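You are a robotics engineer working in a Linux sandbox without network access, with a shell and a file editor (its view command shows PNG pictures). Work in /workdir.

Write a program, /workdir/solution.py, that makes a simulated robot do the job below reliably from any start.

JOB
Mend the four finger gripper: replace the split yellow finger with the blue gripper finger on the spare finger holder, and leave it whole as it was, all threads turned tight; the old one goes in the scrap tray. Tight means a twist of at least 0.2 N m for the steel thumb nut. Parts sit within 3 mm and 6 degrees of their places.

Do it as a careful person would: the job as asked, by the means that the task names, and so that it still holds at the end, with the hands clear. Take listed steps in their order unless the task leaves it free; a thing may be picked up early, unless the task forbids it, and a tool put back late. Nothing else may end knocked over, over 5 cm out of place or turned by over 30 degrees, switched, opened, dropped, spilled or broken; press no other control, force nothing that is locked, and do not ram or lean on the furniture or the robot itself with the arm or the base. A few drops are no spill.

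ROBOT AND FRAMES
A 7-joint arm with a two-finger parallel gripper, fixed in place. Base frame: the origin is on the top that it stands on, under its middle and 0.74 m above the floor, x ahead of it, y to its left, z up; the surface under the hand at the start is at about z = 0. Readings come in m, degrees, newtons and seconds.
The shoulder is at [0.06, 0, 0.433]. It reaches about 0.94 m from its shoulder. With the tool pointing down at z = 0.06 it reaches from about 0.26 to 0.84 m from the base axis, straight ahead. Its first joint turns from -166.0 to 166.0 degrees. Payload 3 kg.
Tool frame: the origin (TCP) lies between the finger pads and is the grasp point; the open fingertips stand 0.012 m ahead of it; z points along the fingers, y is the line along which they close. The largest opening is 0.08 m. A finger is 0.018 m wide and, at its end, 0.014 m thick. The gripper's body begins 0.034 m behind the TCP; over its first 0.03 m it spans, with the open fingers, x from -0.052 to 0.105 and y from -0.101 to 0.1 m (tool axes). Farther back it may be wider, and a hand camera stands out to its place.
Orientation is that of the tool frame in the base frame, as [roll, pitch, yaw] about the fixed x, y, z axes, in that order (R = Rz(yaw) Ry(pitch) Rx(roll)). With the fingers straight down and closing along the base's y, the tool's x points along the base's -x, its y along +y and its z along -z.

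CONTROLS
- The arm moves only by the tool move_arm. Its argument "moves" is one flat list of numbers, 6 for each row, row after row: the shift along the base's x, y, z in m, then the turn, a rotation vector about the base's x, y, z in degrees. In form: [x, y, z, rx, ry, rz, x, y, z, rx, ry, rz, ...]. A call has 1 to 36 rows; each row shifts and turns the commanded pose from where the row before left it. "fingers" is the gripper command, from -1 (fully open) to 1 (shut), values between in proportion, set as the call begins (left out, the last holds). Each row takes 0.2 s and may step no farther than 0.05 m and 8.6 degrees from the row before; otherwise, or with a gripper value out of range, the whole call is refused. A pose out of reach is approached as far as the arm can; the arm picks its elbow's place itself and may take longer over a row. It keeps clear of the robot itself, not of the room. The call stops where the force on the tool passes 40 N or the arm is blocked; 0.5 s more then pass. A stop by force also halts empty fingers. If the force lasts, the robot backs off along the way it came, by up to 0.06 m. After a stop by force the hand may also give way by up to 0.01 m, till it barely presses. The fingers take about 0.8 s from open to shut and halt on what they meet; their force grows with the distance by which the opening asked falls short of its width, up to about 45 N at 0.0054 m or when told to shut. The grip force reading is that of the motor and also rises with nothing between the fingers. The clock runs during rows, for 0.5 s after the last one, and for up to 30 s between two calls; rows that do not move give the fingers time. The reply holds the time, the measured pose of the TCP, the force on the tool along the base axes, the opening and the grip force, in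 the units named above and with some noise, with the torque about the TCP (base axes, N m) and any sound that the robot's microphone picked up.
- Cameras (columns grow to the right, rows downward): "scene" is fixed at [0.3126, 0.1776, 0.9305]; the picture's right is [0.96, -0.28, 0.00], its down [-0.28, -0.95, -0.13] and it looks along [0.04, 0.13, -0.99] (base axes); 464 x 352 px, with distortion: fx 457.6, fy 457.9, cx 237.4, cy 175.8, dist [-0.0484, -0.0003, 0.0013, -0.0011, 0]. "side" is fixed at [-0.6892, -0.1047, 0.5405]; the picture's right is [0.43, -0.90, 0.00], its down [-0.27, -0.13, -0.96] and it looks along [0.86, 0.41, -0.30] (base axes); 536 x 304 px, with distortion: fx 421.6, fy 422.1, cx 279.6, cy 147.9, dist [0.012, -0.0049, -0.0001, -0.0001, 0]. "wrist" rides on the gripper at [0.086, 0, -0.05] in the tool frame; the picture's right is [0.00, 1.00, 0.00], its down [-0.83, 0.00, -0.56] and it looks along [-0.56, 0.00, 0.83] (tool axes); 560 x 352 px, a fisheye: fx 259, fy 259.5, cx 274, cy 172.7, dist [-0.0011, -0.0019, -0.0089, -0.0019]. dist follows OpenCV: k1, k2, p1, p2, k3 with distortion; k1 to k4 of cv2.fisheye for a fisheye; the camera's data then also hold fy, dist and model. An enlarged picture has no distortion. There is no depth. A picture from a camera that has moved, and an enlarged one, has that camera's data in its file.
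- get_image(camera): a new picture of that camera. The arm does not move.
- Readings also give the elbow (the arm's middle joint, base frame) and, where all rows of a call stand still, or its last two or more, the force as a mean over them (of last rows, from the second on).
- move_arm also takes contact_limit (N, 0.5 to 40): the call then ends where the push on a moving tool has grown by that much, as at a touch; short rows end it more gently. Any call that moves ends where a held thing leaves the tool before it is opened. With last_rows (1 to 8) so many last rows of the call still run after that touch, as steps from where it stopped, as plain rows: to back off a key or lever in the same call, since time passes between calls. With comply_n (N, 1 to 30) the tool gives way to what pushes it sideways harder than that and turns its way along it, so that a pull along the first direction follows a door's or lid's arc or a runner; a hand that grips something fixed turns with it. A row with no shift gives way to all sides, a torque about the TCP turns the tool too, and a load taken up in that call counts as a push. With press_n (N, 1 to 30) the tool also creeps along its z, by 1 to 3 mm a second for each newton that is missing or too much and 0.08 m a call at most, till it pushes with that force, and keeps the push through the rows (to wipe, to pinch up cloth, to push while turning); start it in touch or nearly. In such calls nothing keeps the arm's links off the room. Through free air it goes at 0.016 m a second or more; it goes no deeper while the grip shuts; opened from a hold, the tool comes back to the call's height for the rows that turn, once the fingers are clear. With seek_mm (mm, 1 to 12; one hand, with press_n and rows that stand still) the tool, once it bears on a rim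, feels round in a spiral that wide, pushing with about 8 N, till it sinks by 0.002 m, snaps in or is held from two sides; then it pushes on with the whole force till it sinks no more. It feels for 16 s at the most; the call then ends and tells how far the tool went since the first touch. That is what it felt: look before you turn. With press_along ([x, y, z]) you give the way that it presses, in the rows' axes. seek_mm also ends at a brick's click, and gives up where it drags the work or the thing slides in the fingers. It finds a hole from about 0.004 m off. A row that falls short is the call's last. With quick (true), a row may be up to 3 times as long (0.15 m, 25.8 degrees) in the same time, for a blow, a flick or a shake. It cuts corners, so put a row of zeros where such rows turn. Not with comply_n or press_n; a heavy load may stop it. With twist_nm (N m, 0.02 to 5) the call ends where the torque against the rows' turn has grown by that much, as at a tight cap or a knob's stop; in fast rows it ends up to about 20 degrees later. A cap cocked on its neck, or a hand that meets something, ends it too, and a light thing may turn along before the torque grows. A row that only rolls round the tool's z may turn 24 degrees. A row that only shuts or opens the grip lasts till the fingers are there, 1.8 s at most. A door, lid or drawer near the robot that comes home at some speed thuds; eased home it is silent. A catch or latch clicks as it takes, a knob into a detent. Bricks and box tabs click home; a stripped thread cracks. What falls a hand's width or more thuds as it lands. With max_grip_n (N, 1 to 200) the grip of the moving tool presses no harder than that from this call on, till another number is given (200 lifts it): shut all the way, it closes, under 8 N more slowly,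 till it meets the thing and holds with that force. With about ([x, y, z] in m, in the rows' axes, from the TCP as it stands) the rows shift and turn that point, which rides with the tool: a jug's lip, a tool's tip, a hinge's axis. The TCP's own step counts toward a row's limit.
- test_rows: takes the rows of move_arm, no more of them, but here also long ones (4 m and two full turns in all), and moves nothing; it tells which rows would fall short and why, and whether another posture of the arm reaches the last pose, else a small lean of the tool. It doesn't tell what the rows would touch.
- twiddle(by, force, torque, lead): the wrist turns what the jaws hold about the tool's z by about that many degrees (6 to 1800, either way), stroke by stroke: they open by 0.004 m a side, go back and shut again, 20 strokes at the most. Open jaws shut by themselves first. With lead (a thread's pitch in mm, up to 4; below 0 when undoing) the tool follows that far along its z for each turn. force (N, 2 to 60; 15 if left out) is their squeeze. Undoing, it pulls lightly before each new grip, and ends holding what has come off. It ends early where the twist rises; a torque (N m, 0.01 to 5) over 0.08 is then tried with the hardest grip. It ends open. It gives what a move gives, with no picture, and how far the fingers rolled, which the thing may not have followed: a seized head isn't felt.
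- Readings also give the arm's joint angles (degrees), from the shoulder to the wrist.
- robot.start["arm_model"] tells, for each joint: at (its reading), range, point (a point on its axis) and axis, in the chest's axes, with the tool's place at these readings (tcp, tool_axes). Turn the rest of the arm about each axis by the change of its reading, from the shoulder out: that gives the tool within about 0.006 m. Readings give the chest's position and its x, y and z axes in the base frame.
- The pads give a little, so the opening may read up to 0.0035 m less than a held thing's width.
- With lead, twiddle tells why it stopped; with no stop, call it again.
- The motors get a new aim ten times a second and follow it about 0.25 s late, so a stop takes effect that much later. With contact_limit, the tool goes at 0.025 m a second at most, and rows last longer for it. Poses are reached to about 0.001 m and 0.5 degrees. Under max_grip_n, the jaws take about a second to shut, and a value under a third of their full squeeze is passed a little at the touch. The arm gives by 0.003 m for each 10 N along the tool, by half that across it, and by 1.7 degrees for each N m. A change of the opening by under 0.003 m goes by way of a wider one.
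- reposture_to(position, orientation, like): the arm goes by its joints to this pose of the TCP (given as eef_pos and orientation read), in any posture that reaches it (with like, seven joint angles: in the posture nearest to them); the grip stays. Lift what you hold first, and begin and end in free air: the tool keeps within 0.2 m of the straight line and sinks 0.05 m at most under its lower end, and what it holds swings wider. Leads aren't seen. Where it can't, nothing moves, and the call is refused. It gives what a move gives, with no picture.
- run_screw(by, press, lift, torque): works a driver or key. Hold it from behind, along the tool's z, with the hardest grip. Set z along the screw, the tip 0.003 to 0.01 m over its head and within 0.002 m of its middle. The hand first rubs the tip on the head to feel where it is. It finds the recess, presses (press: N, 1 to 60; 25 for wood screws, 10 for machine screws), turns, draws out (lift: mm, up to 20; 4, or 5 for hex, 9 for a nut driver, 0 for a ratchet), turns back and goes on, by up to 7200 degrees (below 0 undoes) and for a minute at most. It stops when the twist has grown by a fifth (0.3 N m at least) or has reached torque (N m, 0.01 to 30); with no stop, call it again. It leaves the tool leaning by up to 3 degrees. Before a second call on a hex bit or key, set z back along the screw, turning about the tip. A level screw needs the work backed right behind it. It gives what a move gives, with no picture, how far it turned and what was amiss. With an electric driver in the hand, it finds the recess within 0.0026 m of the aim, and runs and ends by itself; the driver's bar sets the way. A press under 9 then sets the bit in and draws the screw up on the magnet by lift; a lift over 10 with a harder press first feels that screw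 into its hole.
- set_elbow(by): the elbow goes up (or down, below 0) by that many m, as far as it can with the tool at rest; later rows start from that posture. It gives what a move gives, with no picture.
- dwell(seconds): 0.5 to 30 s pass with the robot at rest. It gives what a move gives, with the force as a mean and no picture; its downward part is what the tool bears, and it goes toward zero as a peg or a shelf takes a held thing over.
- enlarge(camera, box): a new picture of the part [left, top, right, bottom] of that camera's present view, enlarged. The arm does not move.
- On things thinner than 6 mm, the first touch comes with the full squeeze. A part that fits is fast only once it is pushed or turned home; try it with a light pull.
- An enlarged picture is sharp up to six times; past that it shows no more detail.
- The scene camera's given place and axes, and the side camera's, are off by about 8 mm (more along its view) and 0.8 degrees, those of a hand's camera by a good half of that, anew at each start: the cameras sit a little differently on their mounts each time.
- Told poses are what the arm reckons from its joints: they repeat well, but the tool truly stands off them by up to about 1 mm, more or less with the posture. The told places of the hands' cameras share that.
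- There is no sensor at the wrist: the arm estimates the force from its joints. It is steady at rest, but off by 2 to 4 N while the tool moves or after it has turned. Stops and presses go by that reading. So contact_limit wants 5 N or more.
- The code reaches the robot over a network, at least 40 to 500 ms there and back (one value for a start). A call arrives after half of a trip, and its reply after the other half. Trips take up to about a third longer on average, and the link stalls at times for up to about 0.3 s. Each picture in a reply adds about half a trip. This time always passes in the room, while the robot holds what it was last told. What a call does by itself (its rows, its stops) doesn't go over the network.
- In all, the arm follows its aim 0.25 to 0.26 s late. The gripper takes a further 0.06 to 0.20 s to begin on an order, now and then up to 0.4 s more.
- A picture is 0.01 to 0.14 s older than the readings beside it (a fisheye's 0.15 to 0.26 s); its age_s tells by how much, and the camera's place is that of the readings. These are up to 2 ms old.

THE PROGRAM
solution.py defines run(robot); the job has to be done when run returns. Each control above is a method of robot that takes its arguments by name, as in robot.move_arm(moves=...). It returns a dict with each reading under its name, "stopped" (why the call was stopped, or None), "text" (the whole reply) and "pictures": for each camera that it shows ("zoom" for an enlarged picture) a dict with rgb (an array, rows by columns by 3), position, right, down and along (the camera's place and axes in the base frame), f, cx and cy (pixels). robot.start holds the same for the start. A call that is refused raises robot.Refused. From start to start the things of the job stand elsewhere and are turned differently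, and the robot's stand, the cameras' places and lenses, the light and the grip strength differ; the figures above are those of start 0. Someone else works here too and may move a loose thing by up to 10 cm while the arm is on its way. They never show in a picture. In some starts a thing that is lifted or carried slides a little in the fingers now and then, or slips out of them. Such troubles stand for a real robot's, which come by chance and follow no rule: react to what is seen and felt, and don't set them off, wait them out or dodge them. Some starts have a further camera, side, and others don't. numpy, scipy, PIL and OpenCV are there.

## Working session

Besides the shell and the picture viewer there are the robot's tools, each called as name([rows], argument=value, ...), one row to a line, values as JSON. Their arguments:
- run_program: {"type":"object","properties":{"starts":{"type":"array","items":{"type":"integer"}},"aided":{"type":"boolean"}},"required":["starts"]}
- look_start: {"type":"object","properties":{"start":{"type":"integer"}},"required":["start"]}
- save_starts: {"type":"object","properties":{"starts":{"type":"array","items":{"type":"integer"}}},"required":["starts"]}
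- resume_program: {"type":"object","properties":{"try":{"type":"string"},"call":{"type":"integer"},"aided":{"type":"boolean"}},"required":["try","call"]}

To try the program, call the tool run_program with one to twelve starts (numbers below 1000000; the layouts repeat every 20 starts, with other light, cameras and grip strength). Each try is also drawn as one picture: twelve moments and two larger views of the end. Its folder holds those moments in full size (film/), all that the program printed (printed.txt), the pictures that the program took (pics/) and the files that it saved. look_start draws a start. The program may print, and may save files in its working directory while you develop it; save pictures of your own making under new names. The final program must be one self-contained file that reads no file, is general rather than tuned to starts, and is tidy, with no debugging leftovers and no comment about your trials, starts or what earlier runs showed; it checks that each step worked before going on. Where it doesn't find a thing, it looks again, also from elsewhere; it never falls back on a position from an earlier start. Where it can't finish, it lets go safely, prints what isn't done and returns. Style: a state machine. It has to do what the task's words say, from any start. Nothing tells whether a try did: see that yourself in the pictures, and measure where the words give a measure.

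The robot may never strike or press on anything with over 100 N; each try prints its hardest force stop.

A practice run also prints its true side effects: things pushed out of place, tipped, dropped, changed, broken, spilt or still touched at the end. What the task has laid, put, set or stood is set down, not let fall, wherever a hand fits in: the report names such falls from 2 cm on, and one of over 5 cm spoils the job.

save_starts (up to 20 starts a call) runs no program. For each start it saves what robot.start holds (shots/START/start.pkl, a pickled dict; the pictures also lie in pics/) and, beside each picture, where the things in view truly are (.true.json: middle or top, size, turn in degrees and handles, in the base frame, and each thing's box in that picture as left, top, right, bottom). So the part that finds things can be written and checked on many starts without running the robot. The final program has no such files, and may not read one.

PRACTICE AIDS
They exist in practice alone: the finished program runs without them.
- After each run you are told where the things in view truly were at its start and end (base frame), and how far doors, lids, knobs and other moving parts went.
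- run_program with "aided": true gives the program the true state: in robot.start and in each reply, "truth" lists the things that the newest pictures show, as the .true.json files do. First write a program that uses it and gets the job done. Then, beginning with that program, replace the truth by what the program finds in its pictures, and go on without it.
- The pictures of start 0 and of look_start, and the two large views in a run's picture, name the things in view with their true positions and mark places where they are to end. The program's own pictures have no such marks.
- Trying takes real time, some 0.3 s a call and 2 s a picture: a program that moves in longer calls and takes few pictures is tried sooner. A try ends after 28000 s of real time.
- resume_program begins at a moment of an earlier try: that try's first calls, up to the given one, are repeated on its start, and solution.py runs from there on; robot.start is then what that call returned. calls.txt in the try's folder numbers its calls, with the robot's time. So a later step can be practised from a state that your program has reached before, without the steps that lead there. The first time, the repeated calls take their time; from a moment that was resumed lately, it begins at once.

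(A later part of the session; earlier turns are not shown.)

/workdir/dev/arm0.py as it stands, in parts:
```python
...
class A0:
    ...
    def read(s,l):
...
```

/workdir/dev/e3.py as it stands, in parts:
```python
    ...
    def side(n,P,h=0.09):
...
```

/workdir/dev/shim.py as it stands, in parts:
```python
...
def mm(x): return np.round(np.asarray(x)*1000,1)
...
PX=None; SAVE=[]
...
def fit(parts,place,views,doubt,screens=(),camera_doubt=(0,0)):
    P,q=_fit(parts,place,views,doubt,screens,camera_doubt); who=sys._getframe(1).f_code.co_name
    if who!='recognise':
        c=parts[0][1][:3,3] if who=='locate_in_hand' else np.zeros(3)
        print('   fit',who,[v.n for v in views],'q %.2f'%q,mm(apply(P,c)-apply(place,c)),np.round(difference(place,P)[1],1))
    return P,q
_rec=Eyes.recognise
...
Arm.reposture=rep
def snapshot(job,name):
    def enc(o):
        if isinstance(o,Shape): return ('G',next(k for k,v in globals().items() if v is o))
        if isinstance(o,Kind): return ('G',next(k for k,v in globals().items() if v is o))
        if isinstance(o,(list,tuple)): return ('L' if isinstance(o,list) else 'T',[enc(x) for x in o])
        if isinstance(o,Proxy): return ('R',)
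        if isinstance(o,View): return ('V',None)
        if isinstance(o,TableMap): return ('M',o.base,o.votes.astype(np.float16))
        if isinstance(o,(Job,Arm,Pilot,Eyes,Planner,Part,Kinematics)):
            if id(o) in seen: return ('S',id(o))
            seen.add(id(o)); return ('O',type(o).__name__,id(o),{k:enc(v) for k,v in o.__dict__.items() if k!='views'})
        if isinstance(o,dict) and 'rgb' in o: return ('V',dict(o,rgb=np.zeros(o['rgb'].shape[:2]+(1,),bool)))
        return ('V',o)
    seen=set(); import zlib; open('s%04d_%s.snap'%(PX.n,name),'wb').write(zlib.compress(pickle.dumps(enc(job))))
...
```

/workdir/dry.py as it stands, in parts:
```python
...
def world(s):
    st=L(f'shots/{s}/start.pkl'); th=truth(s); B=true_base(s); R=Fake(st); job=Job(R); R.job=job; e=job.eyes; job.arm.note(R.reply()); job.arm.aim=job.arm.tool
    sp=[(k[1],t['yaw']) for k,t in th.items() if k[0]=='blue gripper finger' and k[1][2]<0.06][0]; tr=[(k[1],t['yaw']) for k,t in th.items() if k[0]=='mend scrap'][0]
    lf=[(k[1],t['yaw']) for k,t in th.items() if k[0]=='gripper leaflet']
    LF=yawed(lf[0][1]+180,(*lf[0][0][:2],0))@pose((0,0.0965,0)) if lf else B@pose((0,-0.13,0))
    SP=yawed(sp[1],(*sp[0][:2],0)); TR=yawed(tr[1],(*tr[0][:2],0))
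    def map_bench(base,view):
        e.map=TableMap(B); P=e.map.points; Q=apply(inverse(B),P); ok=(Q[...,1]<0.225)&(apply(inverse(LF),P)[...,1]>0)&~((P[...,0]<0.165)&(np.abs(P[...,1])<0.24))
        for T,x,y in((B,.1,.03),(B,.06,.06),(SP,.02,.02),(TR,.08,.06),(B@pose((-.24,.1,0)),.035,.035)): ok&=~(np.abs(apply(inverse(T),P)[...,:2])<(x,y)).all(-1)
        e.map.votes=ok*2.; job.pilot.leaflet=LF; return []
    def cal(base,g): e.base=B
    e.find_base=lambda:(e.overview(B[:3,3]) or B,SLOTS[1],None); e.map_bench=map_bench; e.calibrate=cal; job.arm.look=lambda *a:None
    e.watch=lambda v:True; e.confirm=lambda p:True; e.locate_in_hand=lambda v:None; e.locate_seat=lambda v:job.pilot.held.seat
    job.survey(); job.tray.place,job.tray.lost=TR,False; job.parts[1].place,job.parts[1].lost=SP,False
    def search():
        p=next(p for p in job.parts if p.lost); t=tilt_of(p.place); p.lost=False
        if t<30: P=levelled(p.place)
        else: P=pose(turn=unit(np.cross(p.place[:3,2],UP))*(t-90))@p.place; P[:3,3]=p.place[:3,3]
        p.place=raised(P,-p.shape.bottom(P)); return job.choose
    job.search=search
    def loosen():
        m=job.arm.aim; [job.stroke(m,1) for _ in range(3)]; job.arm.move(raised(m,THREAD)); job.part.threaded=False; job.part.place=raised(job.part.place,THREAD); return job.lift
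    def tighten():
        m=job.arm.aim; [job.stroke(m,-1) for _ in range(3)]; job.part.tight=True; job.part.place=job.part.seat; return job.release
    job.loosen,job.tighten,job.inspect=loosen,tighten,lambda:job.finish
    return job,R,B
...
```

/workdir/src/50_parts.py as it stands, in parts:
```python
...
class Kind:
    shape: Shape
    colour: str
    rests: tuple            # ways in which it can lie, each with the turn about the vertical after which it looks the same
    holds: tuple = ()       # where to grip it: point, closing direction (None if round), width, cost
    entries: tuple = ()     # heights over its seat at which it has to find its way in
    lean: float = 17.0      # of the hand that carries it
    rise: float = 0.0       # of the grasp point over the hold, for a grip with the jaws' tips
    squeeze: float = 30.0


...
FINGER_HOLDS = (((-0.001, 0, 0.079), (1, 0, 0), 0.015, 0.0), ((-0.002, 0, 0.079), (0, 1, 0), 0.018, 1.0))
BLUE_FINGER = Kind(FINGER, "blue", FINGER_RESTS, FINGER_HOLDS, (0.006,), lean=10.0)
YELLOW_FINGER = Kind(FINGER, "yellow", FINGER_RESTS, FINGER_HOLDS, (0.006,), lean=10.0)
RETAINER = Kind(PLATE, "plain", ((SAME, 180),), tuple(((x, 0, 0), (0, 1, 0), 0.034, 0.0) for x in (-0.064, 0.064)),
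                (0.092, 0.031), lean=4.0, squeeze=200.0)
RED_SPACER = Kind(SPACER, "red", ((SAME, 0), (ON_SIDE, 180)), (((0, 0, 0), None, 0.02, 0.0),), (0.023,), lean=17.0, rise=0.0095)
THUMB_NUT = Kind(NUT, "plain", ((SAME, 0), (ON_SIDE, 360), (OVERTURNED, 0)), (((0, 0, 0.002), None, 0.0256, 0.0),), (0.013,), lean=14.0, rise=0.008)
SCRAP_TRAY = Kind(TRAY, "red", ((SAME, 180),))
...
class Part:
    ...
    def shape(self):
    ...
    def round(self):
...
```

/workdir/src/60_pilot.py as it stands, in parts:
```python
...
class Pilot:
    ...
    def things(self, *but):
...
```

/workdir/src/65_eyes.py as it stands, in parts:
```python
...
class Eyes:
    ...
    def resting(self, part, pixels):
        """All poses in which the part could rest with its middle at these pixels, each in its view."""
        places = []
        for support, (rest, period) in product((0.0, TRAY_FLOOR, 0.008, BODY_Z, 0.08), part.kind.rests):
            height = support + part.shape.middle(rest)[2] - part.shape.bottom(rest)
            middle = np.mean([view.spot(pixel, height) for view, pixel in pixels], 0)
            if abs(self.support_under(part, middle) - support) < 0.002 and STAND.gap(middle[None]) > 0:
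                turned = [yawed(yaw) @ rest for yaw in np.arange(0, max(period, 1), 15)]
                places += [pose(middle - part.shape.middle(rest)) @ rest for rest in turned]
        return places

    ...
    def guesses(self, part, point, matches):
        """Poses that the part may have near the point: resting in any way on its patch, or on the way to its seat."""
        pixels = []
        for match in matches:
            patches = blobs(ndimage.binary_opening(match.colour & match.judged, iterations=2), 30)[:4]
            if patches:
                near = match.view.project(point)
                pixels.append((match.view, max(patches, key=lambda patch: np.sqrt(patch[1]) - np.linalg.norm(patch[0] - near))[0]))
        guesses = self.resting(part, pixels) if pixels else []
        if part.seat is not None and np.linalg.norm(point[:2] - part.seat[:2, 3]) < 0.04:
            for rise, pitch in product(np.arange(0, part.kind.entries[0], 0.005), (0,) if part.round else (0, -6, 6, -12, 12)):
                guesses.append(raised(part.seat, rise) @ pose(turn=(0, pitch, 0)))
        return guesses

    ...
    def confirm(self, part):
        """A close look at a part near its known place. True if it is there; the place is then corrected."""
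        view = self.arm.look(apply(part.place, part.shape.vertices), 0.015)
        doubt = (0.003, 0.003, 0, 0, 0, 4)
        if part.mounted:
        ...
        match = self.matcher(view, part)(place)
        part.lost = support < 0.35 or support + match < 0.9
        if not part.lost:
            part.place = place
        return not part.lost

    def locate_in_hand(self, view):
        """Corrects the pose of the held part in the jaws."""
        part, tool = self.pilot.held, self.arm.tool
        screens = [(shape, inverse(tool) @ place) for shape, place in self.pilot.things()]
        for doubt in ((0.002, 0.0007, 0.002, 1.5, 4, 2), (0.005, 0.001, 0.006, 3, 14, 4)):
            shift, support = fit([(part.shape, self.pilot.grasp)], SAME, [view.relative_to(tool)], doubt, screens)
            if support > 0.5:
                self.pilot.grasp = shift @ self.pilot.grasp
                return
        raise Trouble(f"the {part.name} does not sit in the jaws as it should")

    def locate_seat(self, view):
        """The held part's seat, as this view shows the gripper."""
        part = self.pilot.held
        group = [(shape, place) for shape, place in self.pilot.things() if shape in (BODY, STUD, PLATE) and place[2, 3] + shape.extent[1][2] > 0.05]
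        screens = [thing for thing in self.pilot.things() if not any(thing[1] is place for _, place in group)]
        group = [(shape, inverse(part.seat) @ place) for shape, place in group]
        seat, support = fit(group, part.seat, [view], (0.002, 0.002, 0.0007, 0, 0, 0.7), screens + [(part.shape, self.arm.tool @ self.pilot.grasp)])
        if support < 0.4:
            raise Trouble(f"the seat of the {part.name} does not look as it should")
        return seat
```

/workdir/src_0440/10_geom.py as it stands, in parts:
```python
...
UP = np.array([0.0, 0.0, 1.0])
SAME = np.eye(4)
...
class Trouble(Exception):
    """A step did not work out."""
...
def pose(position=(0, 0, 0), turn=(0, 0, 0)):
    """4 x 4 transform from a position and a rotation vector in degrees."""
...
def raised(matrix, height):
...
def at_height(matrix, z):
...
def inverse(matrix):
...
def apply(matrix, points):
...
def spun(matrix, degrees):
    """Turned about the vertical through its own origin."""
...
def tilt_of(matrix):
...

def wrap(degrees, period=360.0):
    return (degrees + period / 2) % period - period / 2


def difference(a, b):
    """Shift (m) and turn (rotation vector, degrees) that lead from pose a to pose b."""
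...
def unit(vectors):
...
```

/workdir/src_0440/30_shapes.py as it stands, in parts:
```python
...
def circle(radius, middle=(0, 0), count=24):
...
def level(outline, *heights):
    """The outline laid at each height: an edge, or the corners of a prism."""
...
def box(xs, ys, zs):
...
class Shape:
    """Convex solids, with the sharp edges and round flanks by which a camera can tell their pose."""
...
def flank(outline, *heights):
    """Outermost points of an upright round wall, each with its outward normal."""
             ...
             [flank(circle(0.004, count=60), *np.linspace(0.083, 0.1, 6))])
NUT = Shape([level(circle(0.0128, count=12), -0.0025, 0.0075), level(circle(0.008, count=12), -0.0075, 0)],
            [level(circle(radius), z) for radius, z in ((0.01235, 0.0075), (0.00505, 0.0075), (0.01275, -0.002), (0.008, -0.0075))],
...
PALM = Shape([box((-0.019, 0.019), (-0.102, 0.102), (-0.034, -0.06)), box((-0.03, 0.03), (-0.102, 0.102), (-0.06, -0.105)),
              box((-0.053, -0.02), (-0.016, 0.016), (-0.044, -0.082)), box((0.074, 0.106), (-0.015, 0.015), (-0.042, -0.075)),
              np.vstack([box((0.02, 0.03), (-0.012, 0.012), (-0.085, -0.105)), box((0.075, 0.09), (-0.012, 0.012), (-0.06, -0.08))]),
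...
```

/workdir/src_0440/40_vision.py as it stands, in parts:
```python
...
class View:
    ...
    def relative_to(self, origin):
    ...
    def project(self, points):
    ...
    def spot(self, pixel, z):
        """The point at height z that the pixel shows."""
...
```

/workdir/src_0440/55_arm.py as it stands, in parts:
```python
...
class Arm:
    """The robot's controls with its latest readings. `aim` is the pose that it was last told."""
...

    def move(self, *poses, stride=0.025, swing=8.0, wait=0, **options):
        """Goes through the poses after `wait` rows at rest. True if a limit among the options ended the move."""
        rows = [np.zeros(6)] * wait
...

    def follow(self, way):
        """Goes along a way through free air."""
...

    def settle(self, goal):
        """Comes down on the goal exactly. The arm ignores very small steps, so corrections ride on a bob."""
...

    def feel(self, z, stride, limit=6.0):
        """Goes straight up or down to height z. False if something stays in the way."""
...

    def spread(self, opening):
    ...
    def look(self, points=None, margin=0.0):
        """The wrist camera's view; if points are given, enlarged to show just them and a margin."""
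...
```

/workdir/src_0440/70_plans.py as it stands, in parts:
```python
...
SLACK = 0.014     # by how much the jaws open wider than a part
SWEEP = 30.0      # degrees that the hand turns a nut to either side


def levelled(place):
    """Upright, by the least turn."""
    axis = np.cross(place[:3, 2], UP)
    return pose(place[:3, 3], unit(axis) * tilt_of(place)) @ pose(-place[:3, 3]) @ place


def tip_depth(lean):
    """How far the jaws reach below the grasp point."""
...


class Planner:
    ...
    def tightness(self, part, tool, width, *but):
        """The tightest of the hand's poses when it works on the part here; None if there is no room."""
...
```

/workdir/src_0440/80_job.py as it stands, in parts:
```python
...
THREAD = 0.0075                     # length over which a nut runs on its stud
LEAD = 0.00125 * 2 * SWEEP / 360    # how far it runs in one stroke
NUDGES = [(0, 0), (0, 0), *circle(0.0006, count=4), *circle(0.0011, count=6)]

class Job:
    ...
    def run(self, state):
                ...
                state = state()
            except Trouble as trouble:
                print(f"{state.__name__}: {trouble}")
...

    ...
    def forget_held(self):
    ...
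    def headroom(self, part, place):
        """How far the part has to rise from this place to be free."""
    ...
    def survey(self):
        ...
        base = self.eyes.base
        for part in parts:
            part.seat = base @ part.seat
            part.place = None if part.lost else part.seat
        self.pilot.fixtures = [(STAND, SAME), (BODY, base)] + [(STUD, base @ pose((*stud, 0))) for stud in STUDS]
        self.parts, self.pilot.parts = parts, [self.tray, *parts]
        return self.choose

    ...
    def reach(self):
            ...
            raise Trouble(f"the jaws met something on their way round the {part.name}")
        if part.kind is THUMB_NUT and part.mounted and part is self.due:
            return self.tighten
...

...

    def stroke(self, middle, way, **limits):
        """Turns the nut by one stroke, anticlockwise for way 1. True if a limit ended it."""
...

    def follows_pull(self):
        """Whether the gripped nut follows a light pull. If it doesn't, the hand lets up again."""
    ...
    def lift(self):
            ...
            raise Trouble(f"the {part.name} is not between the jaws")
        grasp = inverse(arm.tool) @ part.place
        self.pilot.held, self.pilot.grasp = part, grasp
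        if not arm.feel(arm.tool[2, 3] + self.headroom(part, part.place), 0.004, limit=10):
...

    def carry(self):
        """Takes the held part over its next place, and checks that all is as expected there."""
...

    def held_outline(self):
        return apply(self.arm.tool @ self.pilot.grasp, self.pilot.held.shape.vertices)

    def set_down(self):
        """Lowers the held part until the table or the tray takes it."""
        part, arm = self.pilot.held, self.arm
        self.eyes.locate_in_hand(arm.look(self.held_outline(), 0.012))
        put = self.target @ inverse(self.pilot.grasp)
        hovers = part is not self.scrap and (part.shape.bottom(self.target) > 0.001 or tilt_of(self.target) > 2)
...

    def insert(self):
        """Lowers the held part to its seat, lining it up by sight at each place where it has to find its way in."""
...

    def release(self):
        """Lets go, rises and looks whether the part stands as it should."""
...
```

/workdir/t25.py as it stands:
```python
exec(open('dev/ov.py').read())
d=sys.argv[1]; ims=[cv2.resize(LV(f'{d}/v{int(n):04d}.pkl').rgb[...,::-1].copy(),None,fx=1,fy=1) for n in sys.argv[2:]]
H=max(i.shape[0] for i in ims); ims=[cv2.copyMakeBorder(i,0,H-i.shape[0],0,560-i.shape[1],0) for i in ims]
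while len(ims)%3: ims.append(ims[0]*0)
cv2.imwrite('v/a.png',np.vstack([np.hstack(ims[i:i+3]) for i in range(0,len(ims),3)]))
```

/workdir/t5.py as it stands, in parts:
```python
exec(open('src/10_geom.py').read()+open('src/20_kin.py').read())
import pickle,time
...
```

```bash
cd /workdir && python3 - <<'E'
def sub(f,a,b):
    s=open(f).read(); assert s.count(a)==1,(f,a,s.count(a)); open(f,'w').write(s.replace(a,b))
def cut(f,a,b,new):
    s=open(f).read(); i=s.index(a); j=s.index(b,i) if b else len(s); open(f,'w').write(s[:i]+new+s[j:])
f='src/30_shapes.py'
cut(f,'NUT = Shape(','TRAY_FLOOR','''NUT = Shape([level(circle(0.013, count=12), -0.0025, 0.0075), level(circle(0.008, count=12), -0.0075, 0)],
            [level(circle(radius), z) for radius, z in ((0.0125, 0.0075), (0.0051, 0.0075), (0.0129, -0.002), (0.0081, -0.0075))],
            [flank(circle(0.01295, count=60), -0.001, 0.002, 0.005)])
SPACER = Shape([level(circle(0.0101, count=12), -0.005, 0.005)],
               [level(circle(radius), side * z) for radius, z in ((0.0101, 0.0042), (0.00455, 0.005)) for side in (-1, 1)],
               [flank(circle(0.0101, count=60), -0.002, 0.002)])
''')
sub(f,"box((0.074, 0.106), (-0.015, 0.015), (-0.042, -0.075))","box((0.074, 0.106), (-0.0135, 0.0135), (-0.042, -0.075))")
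f='src/50_parts.py'
sub(f,"    entries: tuple = ()     # heights over its seat at which it has to find its way in\n","    entry: float = 0.0      # height over its seat at which it has to find its way in\n")
s=open(f).read()
s=s.replace("(0.006,), lean","0.006, lean").replace("(0.092, 0.031), lean=4.0","0.092, lean=7.0").replace("(0.023,), lean","0.023, lean").replace("(0.013,), lean","0.013, lean")
open(f,'w').write(s)
f='src/55_arm.py'
cut(f,'    def settle(','    def feel(','''    def trim(self):
        """Takes half of the arm's present error off its next moves."""
        shift, turn = difference(self.aim, self.tool)
        self.aim = pose(self.aim[:3, 3] + shift / 2, turn / 2) @ pose(-self.aim[:3, 3]) @ self.aim

''')
sub(f,"swing=8.0, wait=0","swing=8.51, wait=0")
f='src/65_eyes.py'
sub(f,"part.kind.entries[0]","part.kind.entry")
cut(f,'        if not part.lost:\n            part.place = place\n        return not part.lost\n\n    def locate_in_hand',None,'''        if not part.lost:
            part.place = place
            if part.mounted and part.seated and abs(place[2, 3] - part.seat[2, 3]) < 0.0018:
                part.place = pose(view.spot(view.project(place[:3, 3]), part.seat[2, 3]) - place[:3, 3]) @ levelled(place)
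        return not part.lost

    def locate_in_hand(self):
        """The pose of the held part in the jaws, from a close look."""
        part, grasp, tool = self.pilot.held, self.pilot.grasp, self.arm.tool
        view = self.arm.look(apply(tool @ grasp, part.shape.vertices), 0.012)
        screens = [(shape, inverse(tool) @ place) for shape, place in self.pilot.things()]
        for doubt, enough in (((0.002, 0.0007, 0.002, 1.5, 4, 2), 0.6), ((0.005, 0.001, 0.006, 3, 14, 4), 0.45)):
            shift, support = fit([(part.shape, grasp)], SAME, [view.relative_to(self.arm.tool)], doubt, screens)
            if support > enough:
                slide, turn = difference(grasp, shift @ grasp)
                return pose(slide) @ grasp if part.round and np.linalg.norm(turn) < 3.5 else shift @ grasp
        raise Trouble(f"the {part.name} does not sit in the jaws as it should")

    def moved_in_hand(self):
        """Whether the held part has slid or turned in the jaws; its pose there is then corrected."""
        grasp = self.locate_in_hand()
        slide, turn = difference(self.pilot.grasp, grasp)
        if moved := np.linalg.norm(slide) > 0.0015 or np.linalg.norm(turn) > 1.3:
            self.pilot.grasp = grasp
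        return moved
''')
f='src/70_plans.py'
cut(f,'def levelled','def tip_depth','')
sub('src/10_geom.py','def wrap(','''def levelled(place):
    """Upright, by the least turn."""
    axis = np.cross(place[:3, 2], UP)
    return pose(place[:3, 3], unit(axis) * tilt_of(place)) @ pose(-place[:3, 3]) @ place


def wrap(''')
sub(f,"SWEEP = 30.0","SWEEP = 34.0")
f='src/80_job.py'
sub(f,"NUDGES = [(0, 0), (0, 0), *circle(0.0006, count=4), *circle(0.0011, count=6)]","""STEP = 0.005                        # how far a part slides in its guides between two looks
NUDGES = [(0, 0), (0, 0.0008), (0, -0.0008), (0.0008, 0), (-0.0008, 0), (0, 0), *circle(0.0014, count=8), *circle(0.0023, count=12)]
WIND_UP = 0.5                       # degrees by which the wrist gives under a twist of 0.3 N m""")
sub(f,"part.kind.entries[0]","part.kind.entry")
sub(f,"except Trouble as trouble:","except (Trouble, self.arm.robot.Refused) as trouble:")
sub(f,"part.mounted and part is self.due:","part.mounted and part is self.due and not part.tight:")
cut(f,'        grasp = inverse(arm.tool) @ part.place\n        self.pilot.held','    def carry','''        gripped, seated = arm.tool, part.seated
        self.pilot.held, self.pilot.grasp = part, inverse(gripped) @ part.place
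        top = part.place[2, 3] + self.headroom(part, part.place)
        if part.kind is RETAINER and part.mounted:
            freed = self.slide(at_height(levelled(part.place), part.seat[2, 3]), top - part.seat[2, 3], 2 * STEP)
        else:
            freed = arm.feel(gripped[2, 3] + top - part.place[2, 3], 0.004, limit=10)
        if not freed:
            arm.feel(gripped[2, 3], 0.002)
            part.threaded = part.kind is THUMB_NUT and part.mounted
            self.forget_held()
            raise Trouble(f"the {part.name} does not come free")
        self.pilot.grasp = self.eyes.locate_in_hand()
        offset = (gripped @ self.pilot.grasp - part.seat)[:2, 3]
        if seated and np.linalg.norm(offset) < 0.002:
            part.seat[:2, 3] += offset
        return self.carry

''')
cut(f,'    def held_outline','        put = self.target @','''    def set_down(self):
        """Lowers the held part until the table or the tray takes it."""
        part, arm = self.pilot.held, self.arm
        self.eyes.moved_in_hand()
''')
cut(f,'    def insert(self)','    def release(self)','''    def slide(self, line, end, step):
        """Moves the held part, kept level, up or down to the height `end` over the pose `line`. True if it gets there.

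        Where the part catches or turns in the jaws, it backs off and tries again a little to the side.
        """
        part, arm, pilot = self.pilot.held, self.arm, self.pilot
        way, nudges = np.sign(step), list(NUDGES)
        height, caught_at = self.extreme(line, 1), None
        while nudges and way * (end - height) > 0:
            put = line @ inverse(pilot.grasp)
            if way < 0 and self.planner.tightness(part, put, self.width, part) is None:
                return False
            put = pose(line[:3, :2] @ nudges[0]) @ put
            arm.move(at_height(arm.aim, put[2, 3] + height), raised(put, height), contact_limit=15)
            free = arm.feel(put[2, 3] + height + step, abs(step) / 4 + 1e-6, 6 if way < 0 else 10)
            if not self.eyes.moved_in_hand() and (free or way * (arm.tool[2, 3] - put[2, 3] - end) > 0):
                height += step
                if height > part.kind.entry + 0.001:
                    arm.trim()
                if caught_at is not None and way * (height - caught_at) > 0.003:
                    line, nudges, caught_at = pose(line[:3, :2] @ nudges[0]) @ line, list(NUDGES), None
            else:
                caught_at, nudges = self.extreme(line, -way), nudges[1:]
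                height = caught_at - way * 0.002
        return bool(nudges)

    def extreme(self, line, way):
        """By how much the held part's highest (way 1) or lowest point is higher than at the pose `line`."""
        now, there = (way * apply(place, self.pilot.held.shape.vertices)[:, 2] for place in (self.arm.tool @ self.pilot.grasp, line))
        return way * (now.max() - there.max())

    def insert(self):
        """Lowers the held part to its seat, or a nut to the start of its thread."""
        part, arm = self.pilot.held, self.arm
        self.pilot.grasp = self.eyes.locate_in_hand()
        rest = THREAD * (part.kind is THUMB_NUT)
        put = self.target @ inverse(self.pilot.grasp)
        arm.follow([at_height(put, arm.tool[2, 3]), raised(put, part.kind.entry + 0.012)])
        if not self.slide(self.target, rest + 0.0028, -STEP):
            raise Trouble(f"the {part.name} does not go in")
        arm.feel(arm.tool[2, 3] - 0.006, 0.001)
        if abs(self.extreme(self.target, -1) - rest) > 0.003:
            raise Trouble(f"the {part.name} does not come to rest on its seat")
        part.place = raised(self.target, rest)
        return self.tighten if part.kind is THUMB_NUT else self.release

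    def tighten(self):
        """Runs a nut down its stud, and on until it twice withstands a twist that is more than enough."""
        nut, arm = self.part, self.arm
        middle, left, firm = arm.aim, nut.place[2, 3] - nut.seat[2, 3], 0
        if self.pilot.held:
            arm.move(spun(middle, -SWEEP))
        self.pilot.held = None
        for count in range(1, 55):
            drop = min(count * LEAD, left)
            self.stroke(raised(middle, -drop), -1)
            nut.threaded = True
            if count == 3 and self.follows_pull():
                nut.threaded, self.pilot.held, self.pilot.grasp = False, nut, inverse(middle) @ nut.place
                raise Trouble(f"the {nut.name} does not take to its thread")
            if drop > left - 0.001:
                twisted = arm.tool
                arm.spread(self.width + 0.009)
                firm = firm + 1 if difference(arm.tool, twisted)[1][2] > WIND_UP else 0
                if firm == 2:
                    nut.place, nut.tight = nut.seat, True
                    return self.release
        nut.lost = True
        raise Trouble(f"the {nut.name} does not get tight")

''')
sub(f,'''        for part in parts:
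            part.seat = base @ part.seat
            part.place = None if part.lost else part.seat
''','''        for part in parts:
            part.seat = base @ part.seat
            part.place = None if part.lost else part.seat.copy()
        spare.seat = self.scrap.seat
''')
sub(f,"nut.place, nut.tight = nut.seat, True","nut.place, nut.tight = nut.seat.copy(), True")
cut(f,'    def stroke(','    def follows_pull','''    def stroke(self, middle, way):
        """Turns the nut by one stroke, anticlockwise for way 1."""
        self.arm.move(spun(middle, -way * SWEEP), wait=1, fingers=1 - (self.width + 0.009) / 0.04)
        self.arm.move(spun(middle, way * SWEEP), wait=1, fingers=1.0, max_grip_n=self.part.kind.squeeze)
        if abs(self.arm.opening - self.width) > 0.004:
            self.part.lost = True
            raise Trouble(f"the {self.part.name} is not between the jaws")

''')
E
sed -i 's/e.locate_in_hand=lambda v:None; e.locate_seat=lambda v:job.pilot.held.seat/e.locate_in_hand=lambda:job.pilot.grasp/' dry.py; python3 dry.py 2
```

```text
reach  far thumb nut        uv [ 0.068 -0.     0.108] yaw  180 lean  14  j [ 51.  35. -10. 121.   8.  39. -10.] 1.0s
carry  far thumb nut        uv [0.16  0.02  0.137] yaw  150 lean  14  j [ 52.  42. -11. 101.  18.  51.  14.] 0.4s
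   reposture [ 42.  25.  -8. 100.  28.  69.  15.]
   reposture [ 70.  -5. -14. 150. 108. -22.  87.]
   reposture [ 76.  17. -23. 151. 101.   4.  89.]
reach  near thumb nut       uv [-0.068  0.     0.107] yaw    0 lean  14  j [ 79.  29. -26. 145. 119.  11.  74.] 3.0s
carry  near thumb nut       uv [-0.16  -0.04   0.136] yaw    0 lean  14  j [ 88.  19. -42. 160. 125.  14.  60.] 0.6s
reach  near spacer          uv [-0.068  0.     0.095] yaw    0 lean  17  j [ 88.  34. -34. 145. 128.  17.  69.] 1.8s
carry  near spacer          uv [-0.16   0.02   0.134] yaw   30 lean  17  j [ 95.  16. -42. 162. 123.  19.  38.] 0.8s
   reposture [105. -24. -48. 152. 126. -23.  38.]
   reposture [ 39.  12.   1. 119.   3.  48.  -1.]
   reposture [ 39.  31.   2. 120.  -3.  47.  -2.]
reach  far spacer           uv [0.068 0.    0.095] yaw  180 lean  17  j [ 39.  38.   2. 118.  -4.  42.  -2.] 2.7s
carry  far spacer           uv [ 0.14  -0.04   0.134] yaw  180 lean  17  j [ 37.  42.   1. 101.  -3.  54.  -5.] 0.4s
reach  retainer plate       uv [0.064 0.    0.086] yaw  180 lean   7  j [ 38.  36.   2. 126.  -4.  25.  -2.] 0.9s
carry  retainer plate       uv [0.104 0.14  0.133] yaw -180 lean   7  j [ 49.  34.   6. 118.  -4.  35.  12.] 0.3s
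reach  split yellow finger  uv [-0.02   0.024  0.145] yaw -180 lean  10  j [ 39.  19.   3. 143.  -3.  28.  -0.] 0.7s
carry  split yellow finger  uv [ 0.29  -0.021  0.198] yaw  180 lean  10  j [39. 59.  2. 60. -3. 72. -4.] 0.4s
reach  spare blue finger    uv [-0.162  0.142  0.079] yaw -174 lean  10  j [ 56.  24.   5. 161.  -6.   4.  15.] 1.0s
carry  spare blue finger    uv [-0.02   0.024  0.198] yaw    0 lean  10  j [  19.    8.   19.  156.  -16.    6. -171.] 0.4s
reach  retainer plate       uv [0.104 0.14  0.014] yaw  180 lean   7  j [ 59.  51.  -4. 110.  10.  26.   2.] 1.4s
carry  retainer plate       uv [0.064 0.    0.195] yaw  180 lean   7  j [ 53.  21. -12. 130.   6.  37.  -9.] 0.3s
reach  far spacer           uv [ 0.14  -0.04   0.015] yaw  180 lean  17  j [ 46.  58.  -9.  94.   9.  46. -12.] 1.0s
carry  far spacer           uv [0.068 0.    0.135] yaw  180 lean  17  j [ 52.  33. -11. 119.   7.  46.  -9.] 0.4s
   reposture [ 53.  18. -14. 110.  12.  62.  -8.]
   reposture [ 63. -32. -15. 167. 146.   4.  28.]
   reposture [ 64.  13. -15. 159. 136.  12.  28.]
reach  near spacer          uv [-0.16   0.02   0.015] yaw   23 lean  17  j [ 67.  40. -16. 149. 149.  28.  18.] 2.8s
carry  near spacer          uv [-0.068 -0.     0.135] yaw    0 lean  17  j [ 58.  21.  -9. 143. 134.   2.  51.] 0.4s
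reach  near thumb nut       uv [-0.16  -0.04   0.018] yaw    0 lean  14  j [ 61.  42. -19. 146. 149.  23.  33.] 1.5s
carry  near thumb nut       uv [-0.068 -0.     0.138] yaw    0 lean  14  j [ 51.  21.  -0. 144. 121.  -1.  64.] 0.5s
   reposture [ 56.   0. -12. 133. 156. -22.  59.]
   reposture [ 32.  24.   4. 100.  16.  68.  16.]
   reposture [ 42.  42.  -0. 101.   6.  50.  15.]
reach  far thumb nut        uv [0.16  0.02  0.018] yaw  158 lean  14  j [42. 57.  0. 93.  6. 43. 14.] 2.4s
carry  far thumb nut        uv [ 0.068 -0.     0.138] yaw  180 lean  14  j [ 40.  31.   0. 122.  -2.  41.  -3.] 0.4s
Done: the spare finger is in, both nuts are tight and the split finger is in the scrap tray.
2 picks 12 reps 12 margin 7 cpu 27 []
```

```bash
cd /workdir && cat > dev/x6.py <<'E'

def PATCH(job):
    for L in (job.parts,job.pilot.parts): L[:]=[p for p in L if p.name!='near thumb nut']
    for p in job.parts:
        if p.place is p.seat: p.place=p.seat.copy()
    job.parts[1].seat=job.scrap.seat
E
python3 - <<'E'
s=open('/workdir/dev/shim.py').read()
s=s.replace("""    if who!='recognise':
        c=parts[0][1][:3,3] if who=='locate_in_hand' else np.zeros(3)
        print(""","""    if who!='recognise':
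        c=parts[0][1][:3,3] if who=='locate_in_hand' else np.zeros(3)
        quiet=who=='locate_in_hand' and sys._getframe(3).f_code.co_name=='slide' and q>0.7 and np.linalg.norm(apply(P,c)-c)<0.001
        print(""").replace("np.round(difference(place,P)[1],1))","np.round(difference(place,P)[1],1),file=PX.log if quiet else sys.stdout)")
s=s.replace("def snapshot(job,name):","""_feel=Arm.feel
def feel(self,z,stride,limit=6.0):
    r=_feel(self,z,stride,limit)
    if not r: print('   touch',PX.n,'at',mm(self.tool[:3,3]),'for',mm(z),sys._getframe(1).f_code.co_name)
    return r
Arm.feel=feel
def snapshot(job,name):""")
open('/workdir/dev/shim.py','w').write(s)
E
python3 build.py snap=runs/026_start2/s0356_choose extra=dev/x6.py "code=HALT=lambda job,name: job.setbacks>1 or (job.part and job.part.tries>3)"
```

```text
runs/026_start2/s0356_choose.snap 356 choose
```

resume_program(try="026_start2", call=356)

```text
start 2: the program ran to its end; ended at 1303 s after 186 calls; force stops 0; side effects: mend retainer is still touched; picture: runs/035_start2/film.png
truly, at the start (base frame, m): blue gripper finger middle [0.403, 0.318, 0.115], turned 135.0 degrees; blue gripper finger middle [0.193, 0.271, 0.049], turned -39.0 degrees; blue gripper finger middle [0.438, 0.283, 0.115], turned -45.0 degrees; blue gripper finger middle [0.41, 0.255, 0.115], turned -45.0 degrees; retainer plate middle [0.407, 0.286, 0.076], turned -135.0 degrees; red spacer middle [0.455, 0.334, 0.085], turned -135.0 degrees; red spacer middle [0.359, 0.238, 0.085], turned -135.0 degrees; steel thumb nut middle [0.455, 0.334, 0.097], turned -135.0 degrees; steel thumb nut middle [0.359, 0.238, 0.097], turned -135.0 degrees; split yellow finger middle [0.375, 0.29, 0.115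], turned 135.0 degrees; mend scrap top [0.626, 0.477, 0.004], turned -135.0 degrees; spare finger holder middle [0.166, 0.187, 0.007], turned -135.0 degrees
truly, at the end (base frame, m): blue gripper finger middle [0.403, 0.319, 0.115], turned 135.0 degrees; blue gripper finger middle [0.375, 0.289, 0.115], turned 134.0 degrees; blue gripper finger middle [0.538, 0.261, 0.01], turned -52.0 degrees; blue gripper finger middle [0.447, 0.221, 0.04], turned 140.0 degrees; retainer plate middle [0.522, 0.198, 0.355], turned -156.0 degrees; red spacer middle [0.463, 0.428, 0.005], turned -135.0 degrees; red spacer middle [0.392, 0.498, 0.005], turned -136.0 degrees; steel thumb nut middle [0.534, 0.386, 0.008], turned -74.0 degrees; steel thumb nut middle [0.582, 0.718, 0.008], turned 66.0 degrees; split yellow finger middle [0.627, 0.478, 0.053], turned 136.0 degrees; mend scrap top [0.626, 0.478, 0.004], turned -135.0 degrees; gripper leaflet middle [0.567, 0.139, 0.133], turned -143.0 degrees; stock carton middle [0.831, 0.286, 0.035], turned -138.0 degrees; scrap tray middle [0.626, 0.478, 0.015], turned -135.0 degrees
[356 t0 cpu0] reach retainer plate 
   fit confirm [361] q 0.93 [0.2 0.6 0. ] [ 0.2 -0.1 -0.2]
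[363 t948 cpu2] lift retainer plate 
   fit locate_in_hand [410] q 0.90 [ 0.3 -0.1  0.3] [ 0.  -0.4 -0.1]
[410 t1014 cpu3] carry retainer plate 
[413 t1022 cpu3] set_down retainer plate -> [307.5 384.9   3.9] yaw 45.0 tilt 0.0
   fit locate_in_hand [414] q 0.91 [ 0. -0. -0.] [-0.  -0.1 -0. ]
   touch 418 at [353.6 430.7  13.9] for 7.6 set_down
[418 t1033 cpu3] release retainer plate 
   fit confirm [423] q 0.81 [1.1 1.  0. ] [-0.  -0.   0.2]
[423 t1041 cpu4] reach split yellow finger 
   fit confirm [428] q 0.89 [-0.5  0.7  1.8] [ 0.2 -0.3  0.2]
[430 t1056 cpu4] lift split yellow finger 
   fit locate_in_hand [435] q 0.79 [ 1.  -1.4 -1.2] [ 0.8 -0.4 -0.2]
[435 t1064 cpu5] carry split yellow finger 
   fit confirm [439] q 0.92 [-0.3 -0.3  0. ] [ 0. -0. -0.]
[439 t1074 cpu5] set_down split yellow finger -> [626.  477.8   4. ] yaw 135.8 tilt 0.0
   fit locate_in_hand [440] q 0.92 [ 0.1 -0.4 -0.5] [ 0.4 -0.9  0.1]
   touch 444 at [628.5 478.3  83.4] for 76.0 set_down
[444 t1086 cpu5] release split yellow finger 
   fit confirm [449] q 0.77 [1.8 0.3 0. ] [-0.  -0.  -0.2]
[449 t1093 cpu5] reach spare blue finger 
   fit confirm [454] q 0.78 [0.2 0.5 0. ] [ 0.  -0.   0.6]
[456 t1113 cpu6] lift spare blue finger 
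   fit locate_in_hand [461] q 0.86 [ 0.4  1.2 -0.6] [-0.7  0.3 -0.9]
[461 t1120 cpu6] carry spare blue finger 
[465 t1132 cpu7] insert spare blue finger -> [375.5 289.3  65.9] yaw 135.2 tilt 0.0
   fit locate_in_hand [466] q 0.79 [ 0.3  0.6 -0.2] [-0.5  0.1 -0.3]
   touch 482 at [375.3 288.3 145.9] for 142.1 slide
   touch 485 at [375.3 288.5 146. ] for 140.1 insert
[485 t1163 cpu7] release spare blue finger 
   fit confirm [490] q 0.74 [-0.8 -0.3  1.1] [ 0.5 -0.3 -0.2]
[490 t1170 cpu7] reach retainer plate 
   fit confirm [496] q 0.76 [-0.1  0.   0. ] [ 0.  0. -0.]
[498 t1192 cpu9] lift retainer plate 
   fit locate_in_hand [503] q 0.90 [ 0.3 -0.2 -0.2] [-0.  -0.1 -0. ]
[503 t1200 cpu9] carry retainer plate 
[506 t1207 cpu9] search  
   recognise far spacer [524, 527] [461.1 426.7  10.1] 0.00 False
   recognise far spacer [536, 539] [461.6 425.7  10.1] 0.00 False
The far spacer is nowhere to be found.
[542 t1302 cpu11] give_up retainer plate 
Not done: retainer plate, far spacer, near spacer, far thumb nut
```

```bash
cd /workdir && grep -n -E "^(50[3-9]|5[1-4][0-9]) " runs/035_start2/moves.txt | cut -c1-210 | grep -v -E "dwell" ; grep -E "sound|repost" runs/035_start2/printed.txt; ls runs/035_start2/v05*; python3 t25.py runs/035_start2 506 $(ls runs/035_start2/v05* | sed 's/.*v0//;s/.pkl//' | sed -n '3,7p')
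```

```text
126:504 1205.6 move_arm 19 {} [0.4516, 0.3328, 0.1949] [180.0, -7.1, -134.9] F [-0.2, 0.9, -2.0] T [0.06, -0.1, 0.05] op 0.0337 40.8 j [55.7, 21.0, -14.8, 129.3, 7.9, 37.7, -10.0]  
128:507 1212.3 move_arm 16 {} [0.4521, 0.4125, 0.3557] [179.8, -25.1, -133.3] F [0.2, -0.7, -2.6] T [0.19, -0.08, 0.09] op 0.0337 40.8 j [57.7, 23.7, -13.2, 95.3, 4.5, 86.8, -3.6]  
130:510 1218.6 move_arm 15 {} [0.4719, 0.4106, 0.3561] [-179.9, -24.9, -73.2] F [-0.6, 4.2, -2.1] T [-0.24, -0.05, 0.18] op 0.0337 41.2 j [60.2, 18.1, -10.0, 105.1, -18.5, 72.0, -48.5]  
132:513 1225.3 move_arm 16 {} [0.5124, 0.3944, 0.3567] [-179.8, -25.1, -139.1] F [-0.1, -0.9, -2.1] T [0.13, -0.36, 0.09] op 0.0337 41.2 j [54.7, 30.1, -17.2, 85.9, 7.0, 90.4, -4.6]  
134:516 1231.7 move_arm 15 {} [0.3458, 0.461, 0.3557] [179.8, -24.9, -121.7] F [0.4, 0.0, -2.9] T [0.22, -0.29, 0.1] op 0.0337 40.9 j [65.6, 18.5, -8.3, 102.5, 2.3, 84.1, -1.8]  
136:519 1238.5 move_arm 17 {} [0.2063, 0.3176, 0.3556] [179.8, -25.1, -114.1] F [0.4, 0.3, -2.5] T [0.26, -0.03, 0.28] op 0.0337 41.4 j [72.4, -13.3, -6.9, 142.4, -1.4, 75.9, 0.8]  
138:522 1247.7 move_arm 28 {} [0.4608, 0.4239, 0.1792] [-179.8, -20.0, -114.0] F [-1.9, 0.4, -2.0] T [0.21, -0.31, 0.3] op 0.0337 41.2 j [59.0, 36.9, -11.8, 102.8, 1.0, 59.9, -18.4]  
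140:525 1255.8 move_arm 23 {} [0.5212, 0.4185, 0.1682] [-180.0, 0.1, -9.3] F [-1.9, 4.4, -1.7] T [-0.04, -0.23, -0.01] op 0.0337 40.3 j [31.0, 35.7, 11.4, 110.1, -11.3, 35.3, -121.2]  
142:528 1266.3 move_arm 35 {} [0.3156, 0.1763, 0.3563] [179.8, -24.9, -144.4] F [0.3, -0.7, -2.6] T [0.19, -0.19, 0.17] op 0.0337 41.2 j [42.6, -20.6, -7.8, 149.3, -2.4, 76.1, 1.5]  
144:531 1272.6 move_arm 14 {} [0.4398, 0.0867, 0.3564] [-179.7, -24.9, -167.3] F [-0.3, -2.7, -2.9] T [0.43, -0.14, -0.08] op 0.0337 40.9 j [31.2, -7.0, -18.0, 135.3, -2.0, 76.3, 2.0]  
146:534 1282.5 move_arm 31 {} [0.4652, 0.4252, 0.1548] [179.9, -20.1, -167.3] F [-0.7, -1.2, -1.8] T [0.15, -0.07, 0.2] op 0.0337 40.8 j [47.6, 38.9, -4.1, 102.8, 15.6, 56.7, 20.6]  
148:537 1290.8 move_arm 24 {} [0.4906, 0.3728, 0.1678] [179.9, 0.1, -62.7] F [-0.7, 2.2, -1.1] T [0.35, -0.17, 0.07] op 0.0337 40.7 j [32.2, 28.9, 8.2, 122.4, -7.9, 29.3, -71.0]  
150:540 1299.9 move_arm 28 {} [0.5829, 0.2249, 0.3557] [179.9, -24.8, -156.1] F [0.1, -1.3, -2.8] T [0.31, -0.24, 0.07] op 0.0337 41.1 j [32.4, 23.3, -10.6, 95.5, 3.4, 86.3, -3.1]  
runs/035_start2/v0503.pkl
runs/035_start2/v0506.pkl
runs/035_start2/v0509.pkl
runs/035_start2/v0512.pkl
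runs/035_start2/v0515.pkl
runs/035_start2/v0518.pkl
runs/035_start2/v0521.pkl
runs/035_start2/v0524.pkl
runs/035_start2/v0527.pkl
runs/035_start2/v0530.pkl
runs/035_start2/v0533.pkl
runs/035_start2/v0536.pkl
runs/035_start2/v0539.pkl
runs/035_start2/v0542.pkl
```

View /workdir/v/a.png

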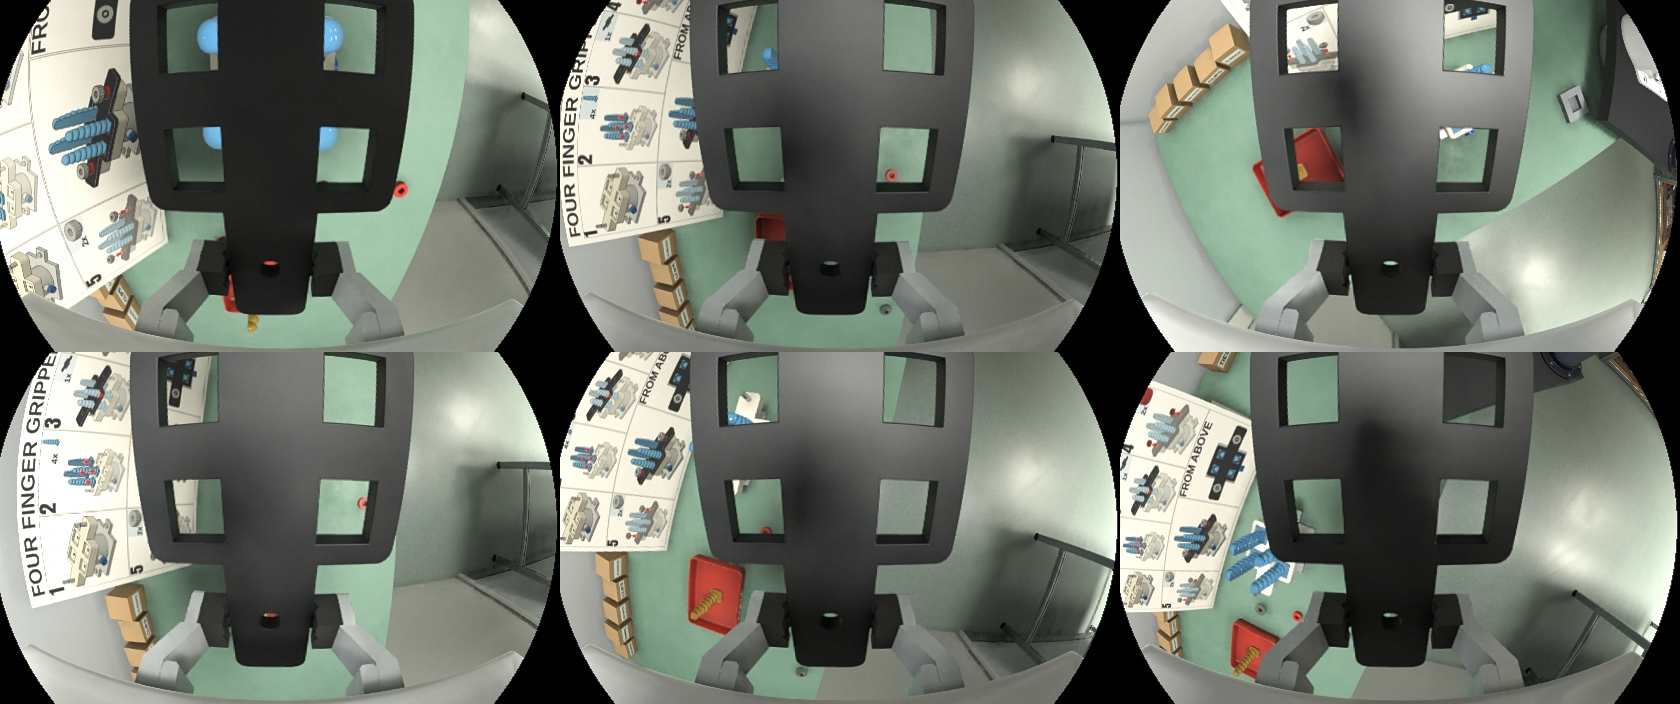

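```bash
cd /workdir && python3 t25.py runs/035_start2 524 527 530 533 536 539; grep -E "^(52[2-9]|5[3-4][0-9]) " runs/035_start2/moves.txt | grep -i -E "sound|thud|hear" | cut -c1-300; tail -25 runs/035_start2/calls.txt | cut -c1-160
```

```text
518 1233.8 s get_image
519 1238.5 s move_arm
520 1240.1 s dwell
521 1240.6 s get_image
522 1247.7 s move_arm
523 1249.2 s dwell
524 1249.7 s enlarge
525 1255.8 s move_arm
526 1257.4 s dwell
527 1257.9 s enlarge
528 1266.3 s move_arm
529 1267.8 s dwell
530 1268.4 s get_image
531 1272.6 s move_arm
532 1274.2 s dwell
533 1274.7 s get_image
534 1282.5 s move_arm
535 1284.1 s dwell
536 1284.6 s enlarge
537 1290.8 s move_arm
538 1292.3 s dwell
539 1292.9 s enlarge
540 1299.9 s move_arm
541 1301.5 s dwell
542 1302.0 s get_image
```

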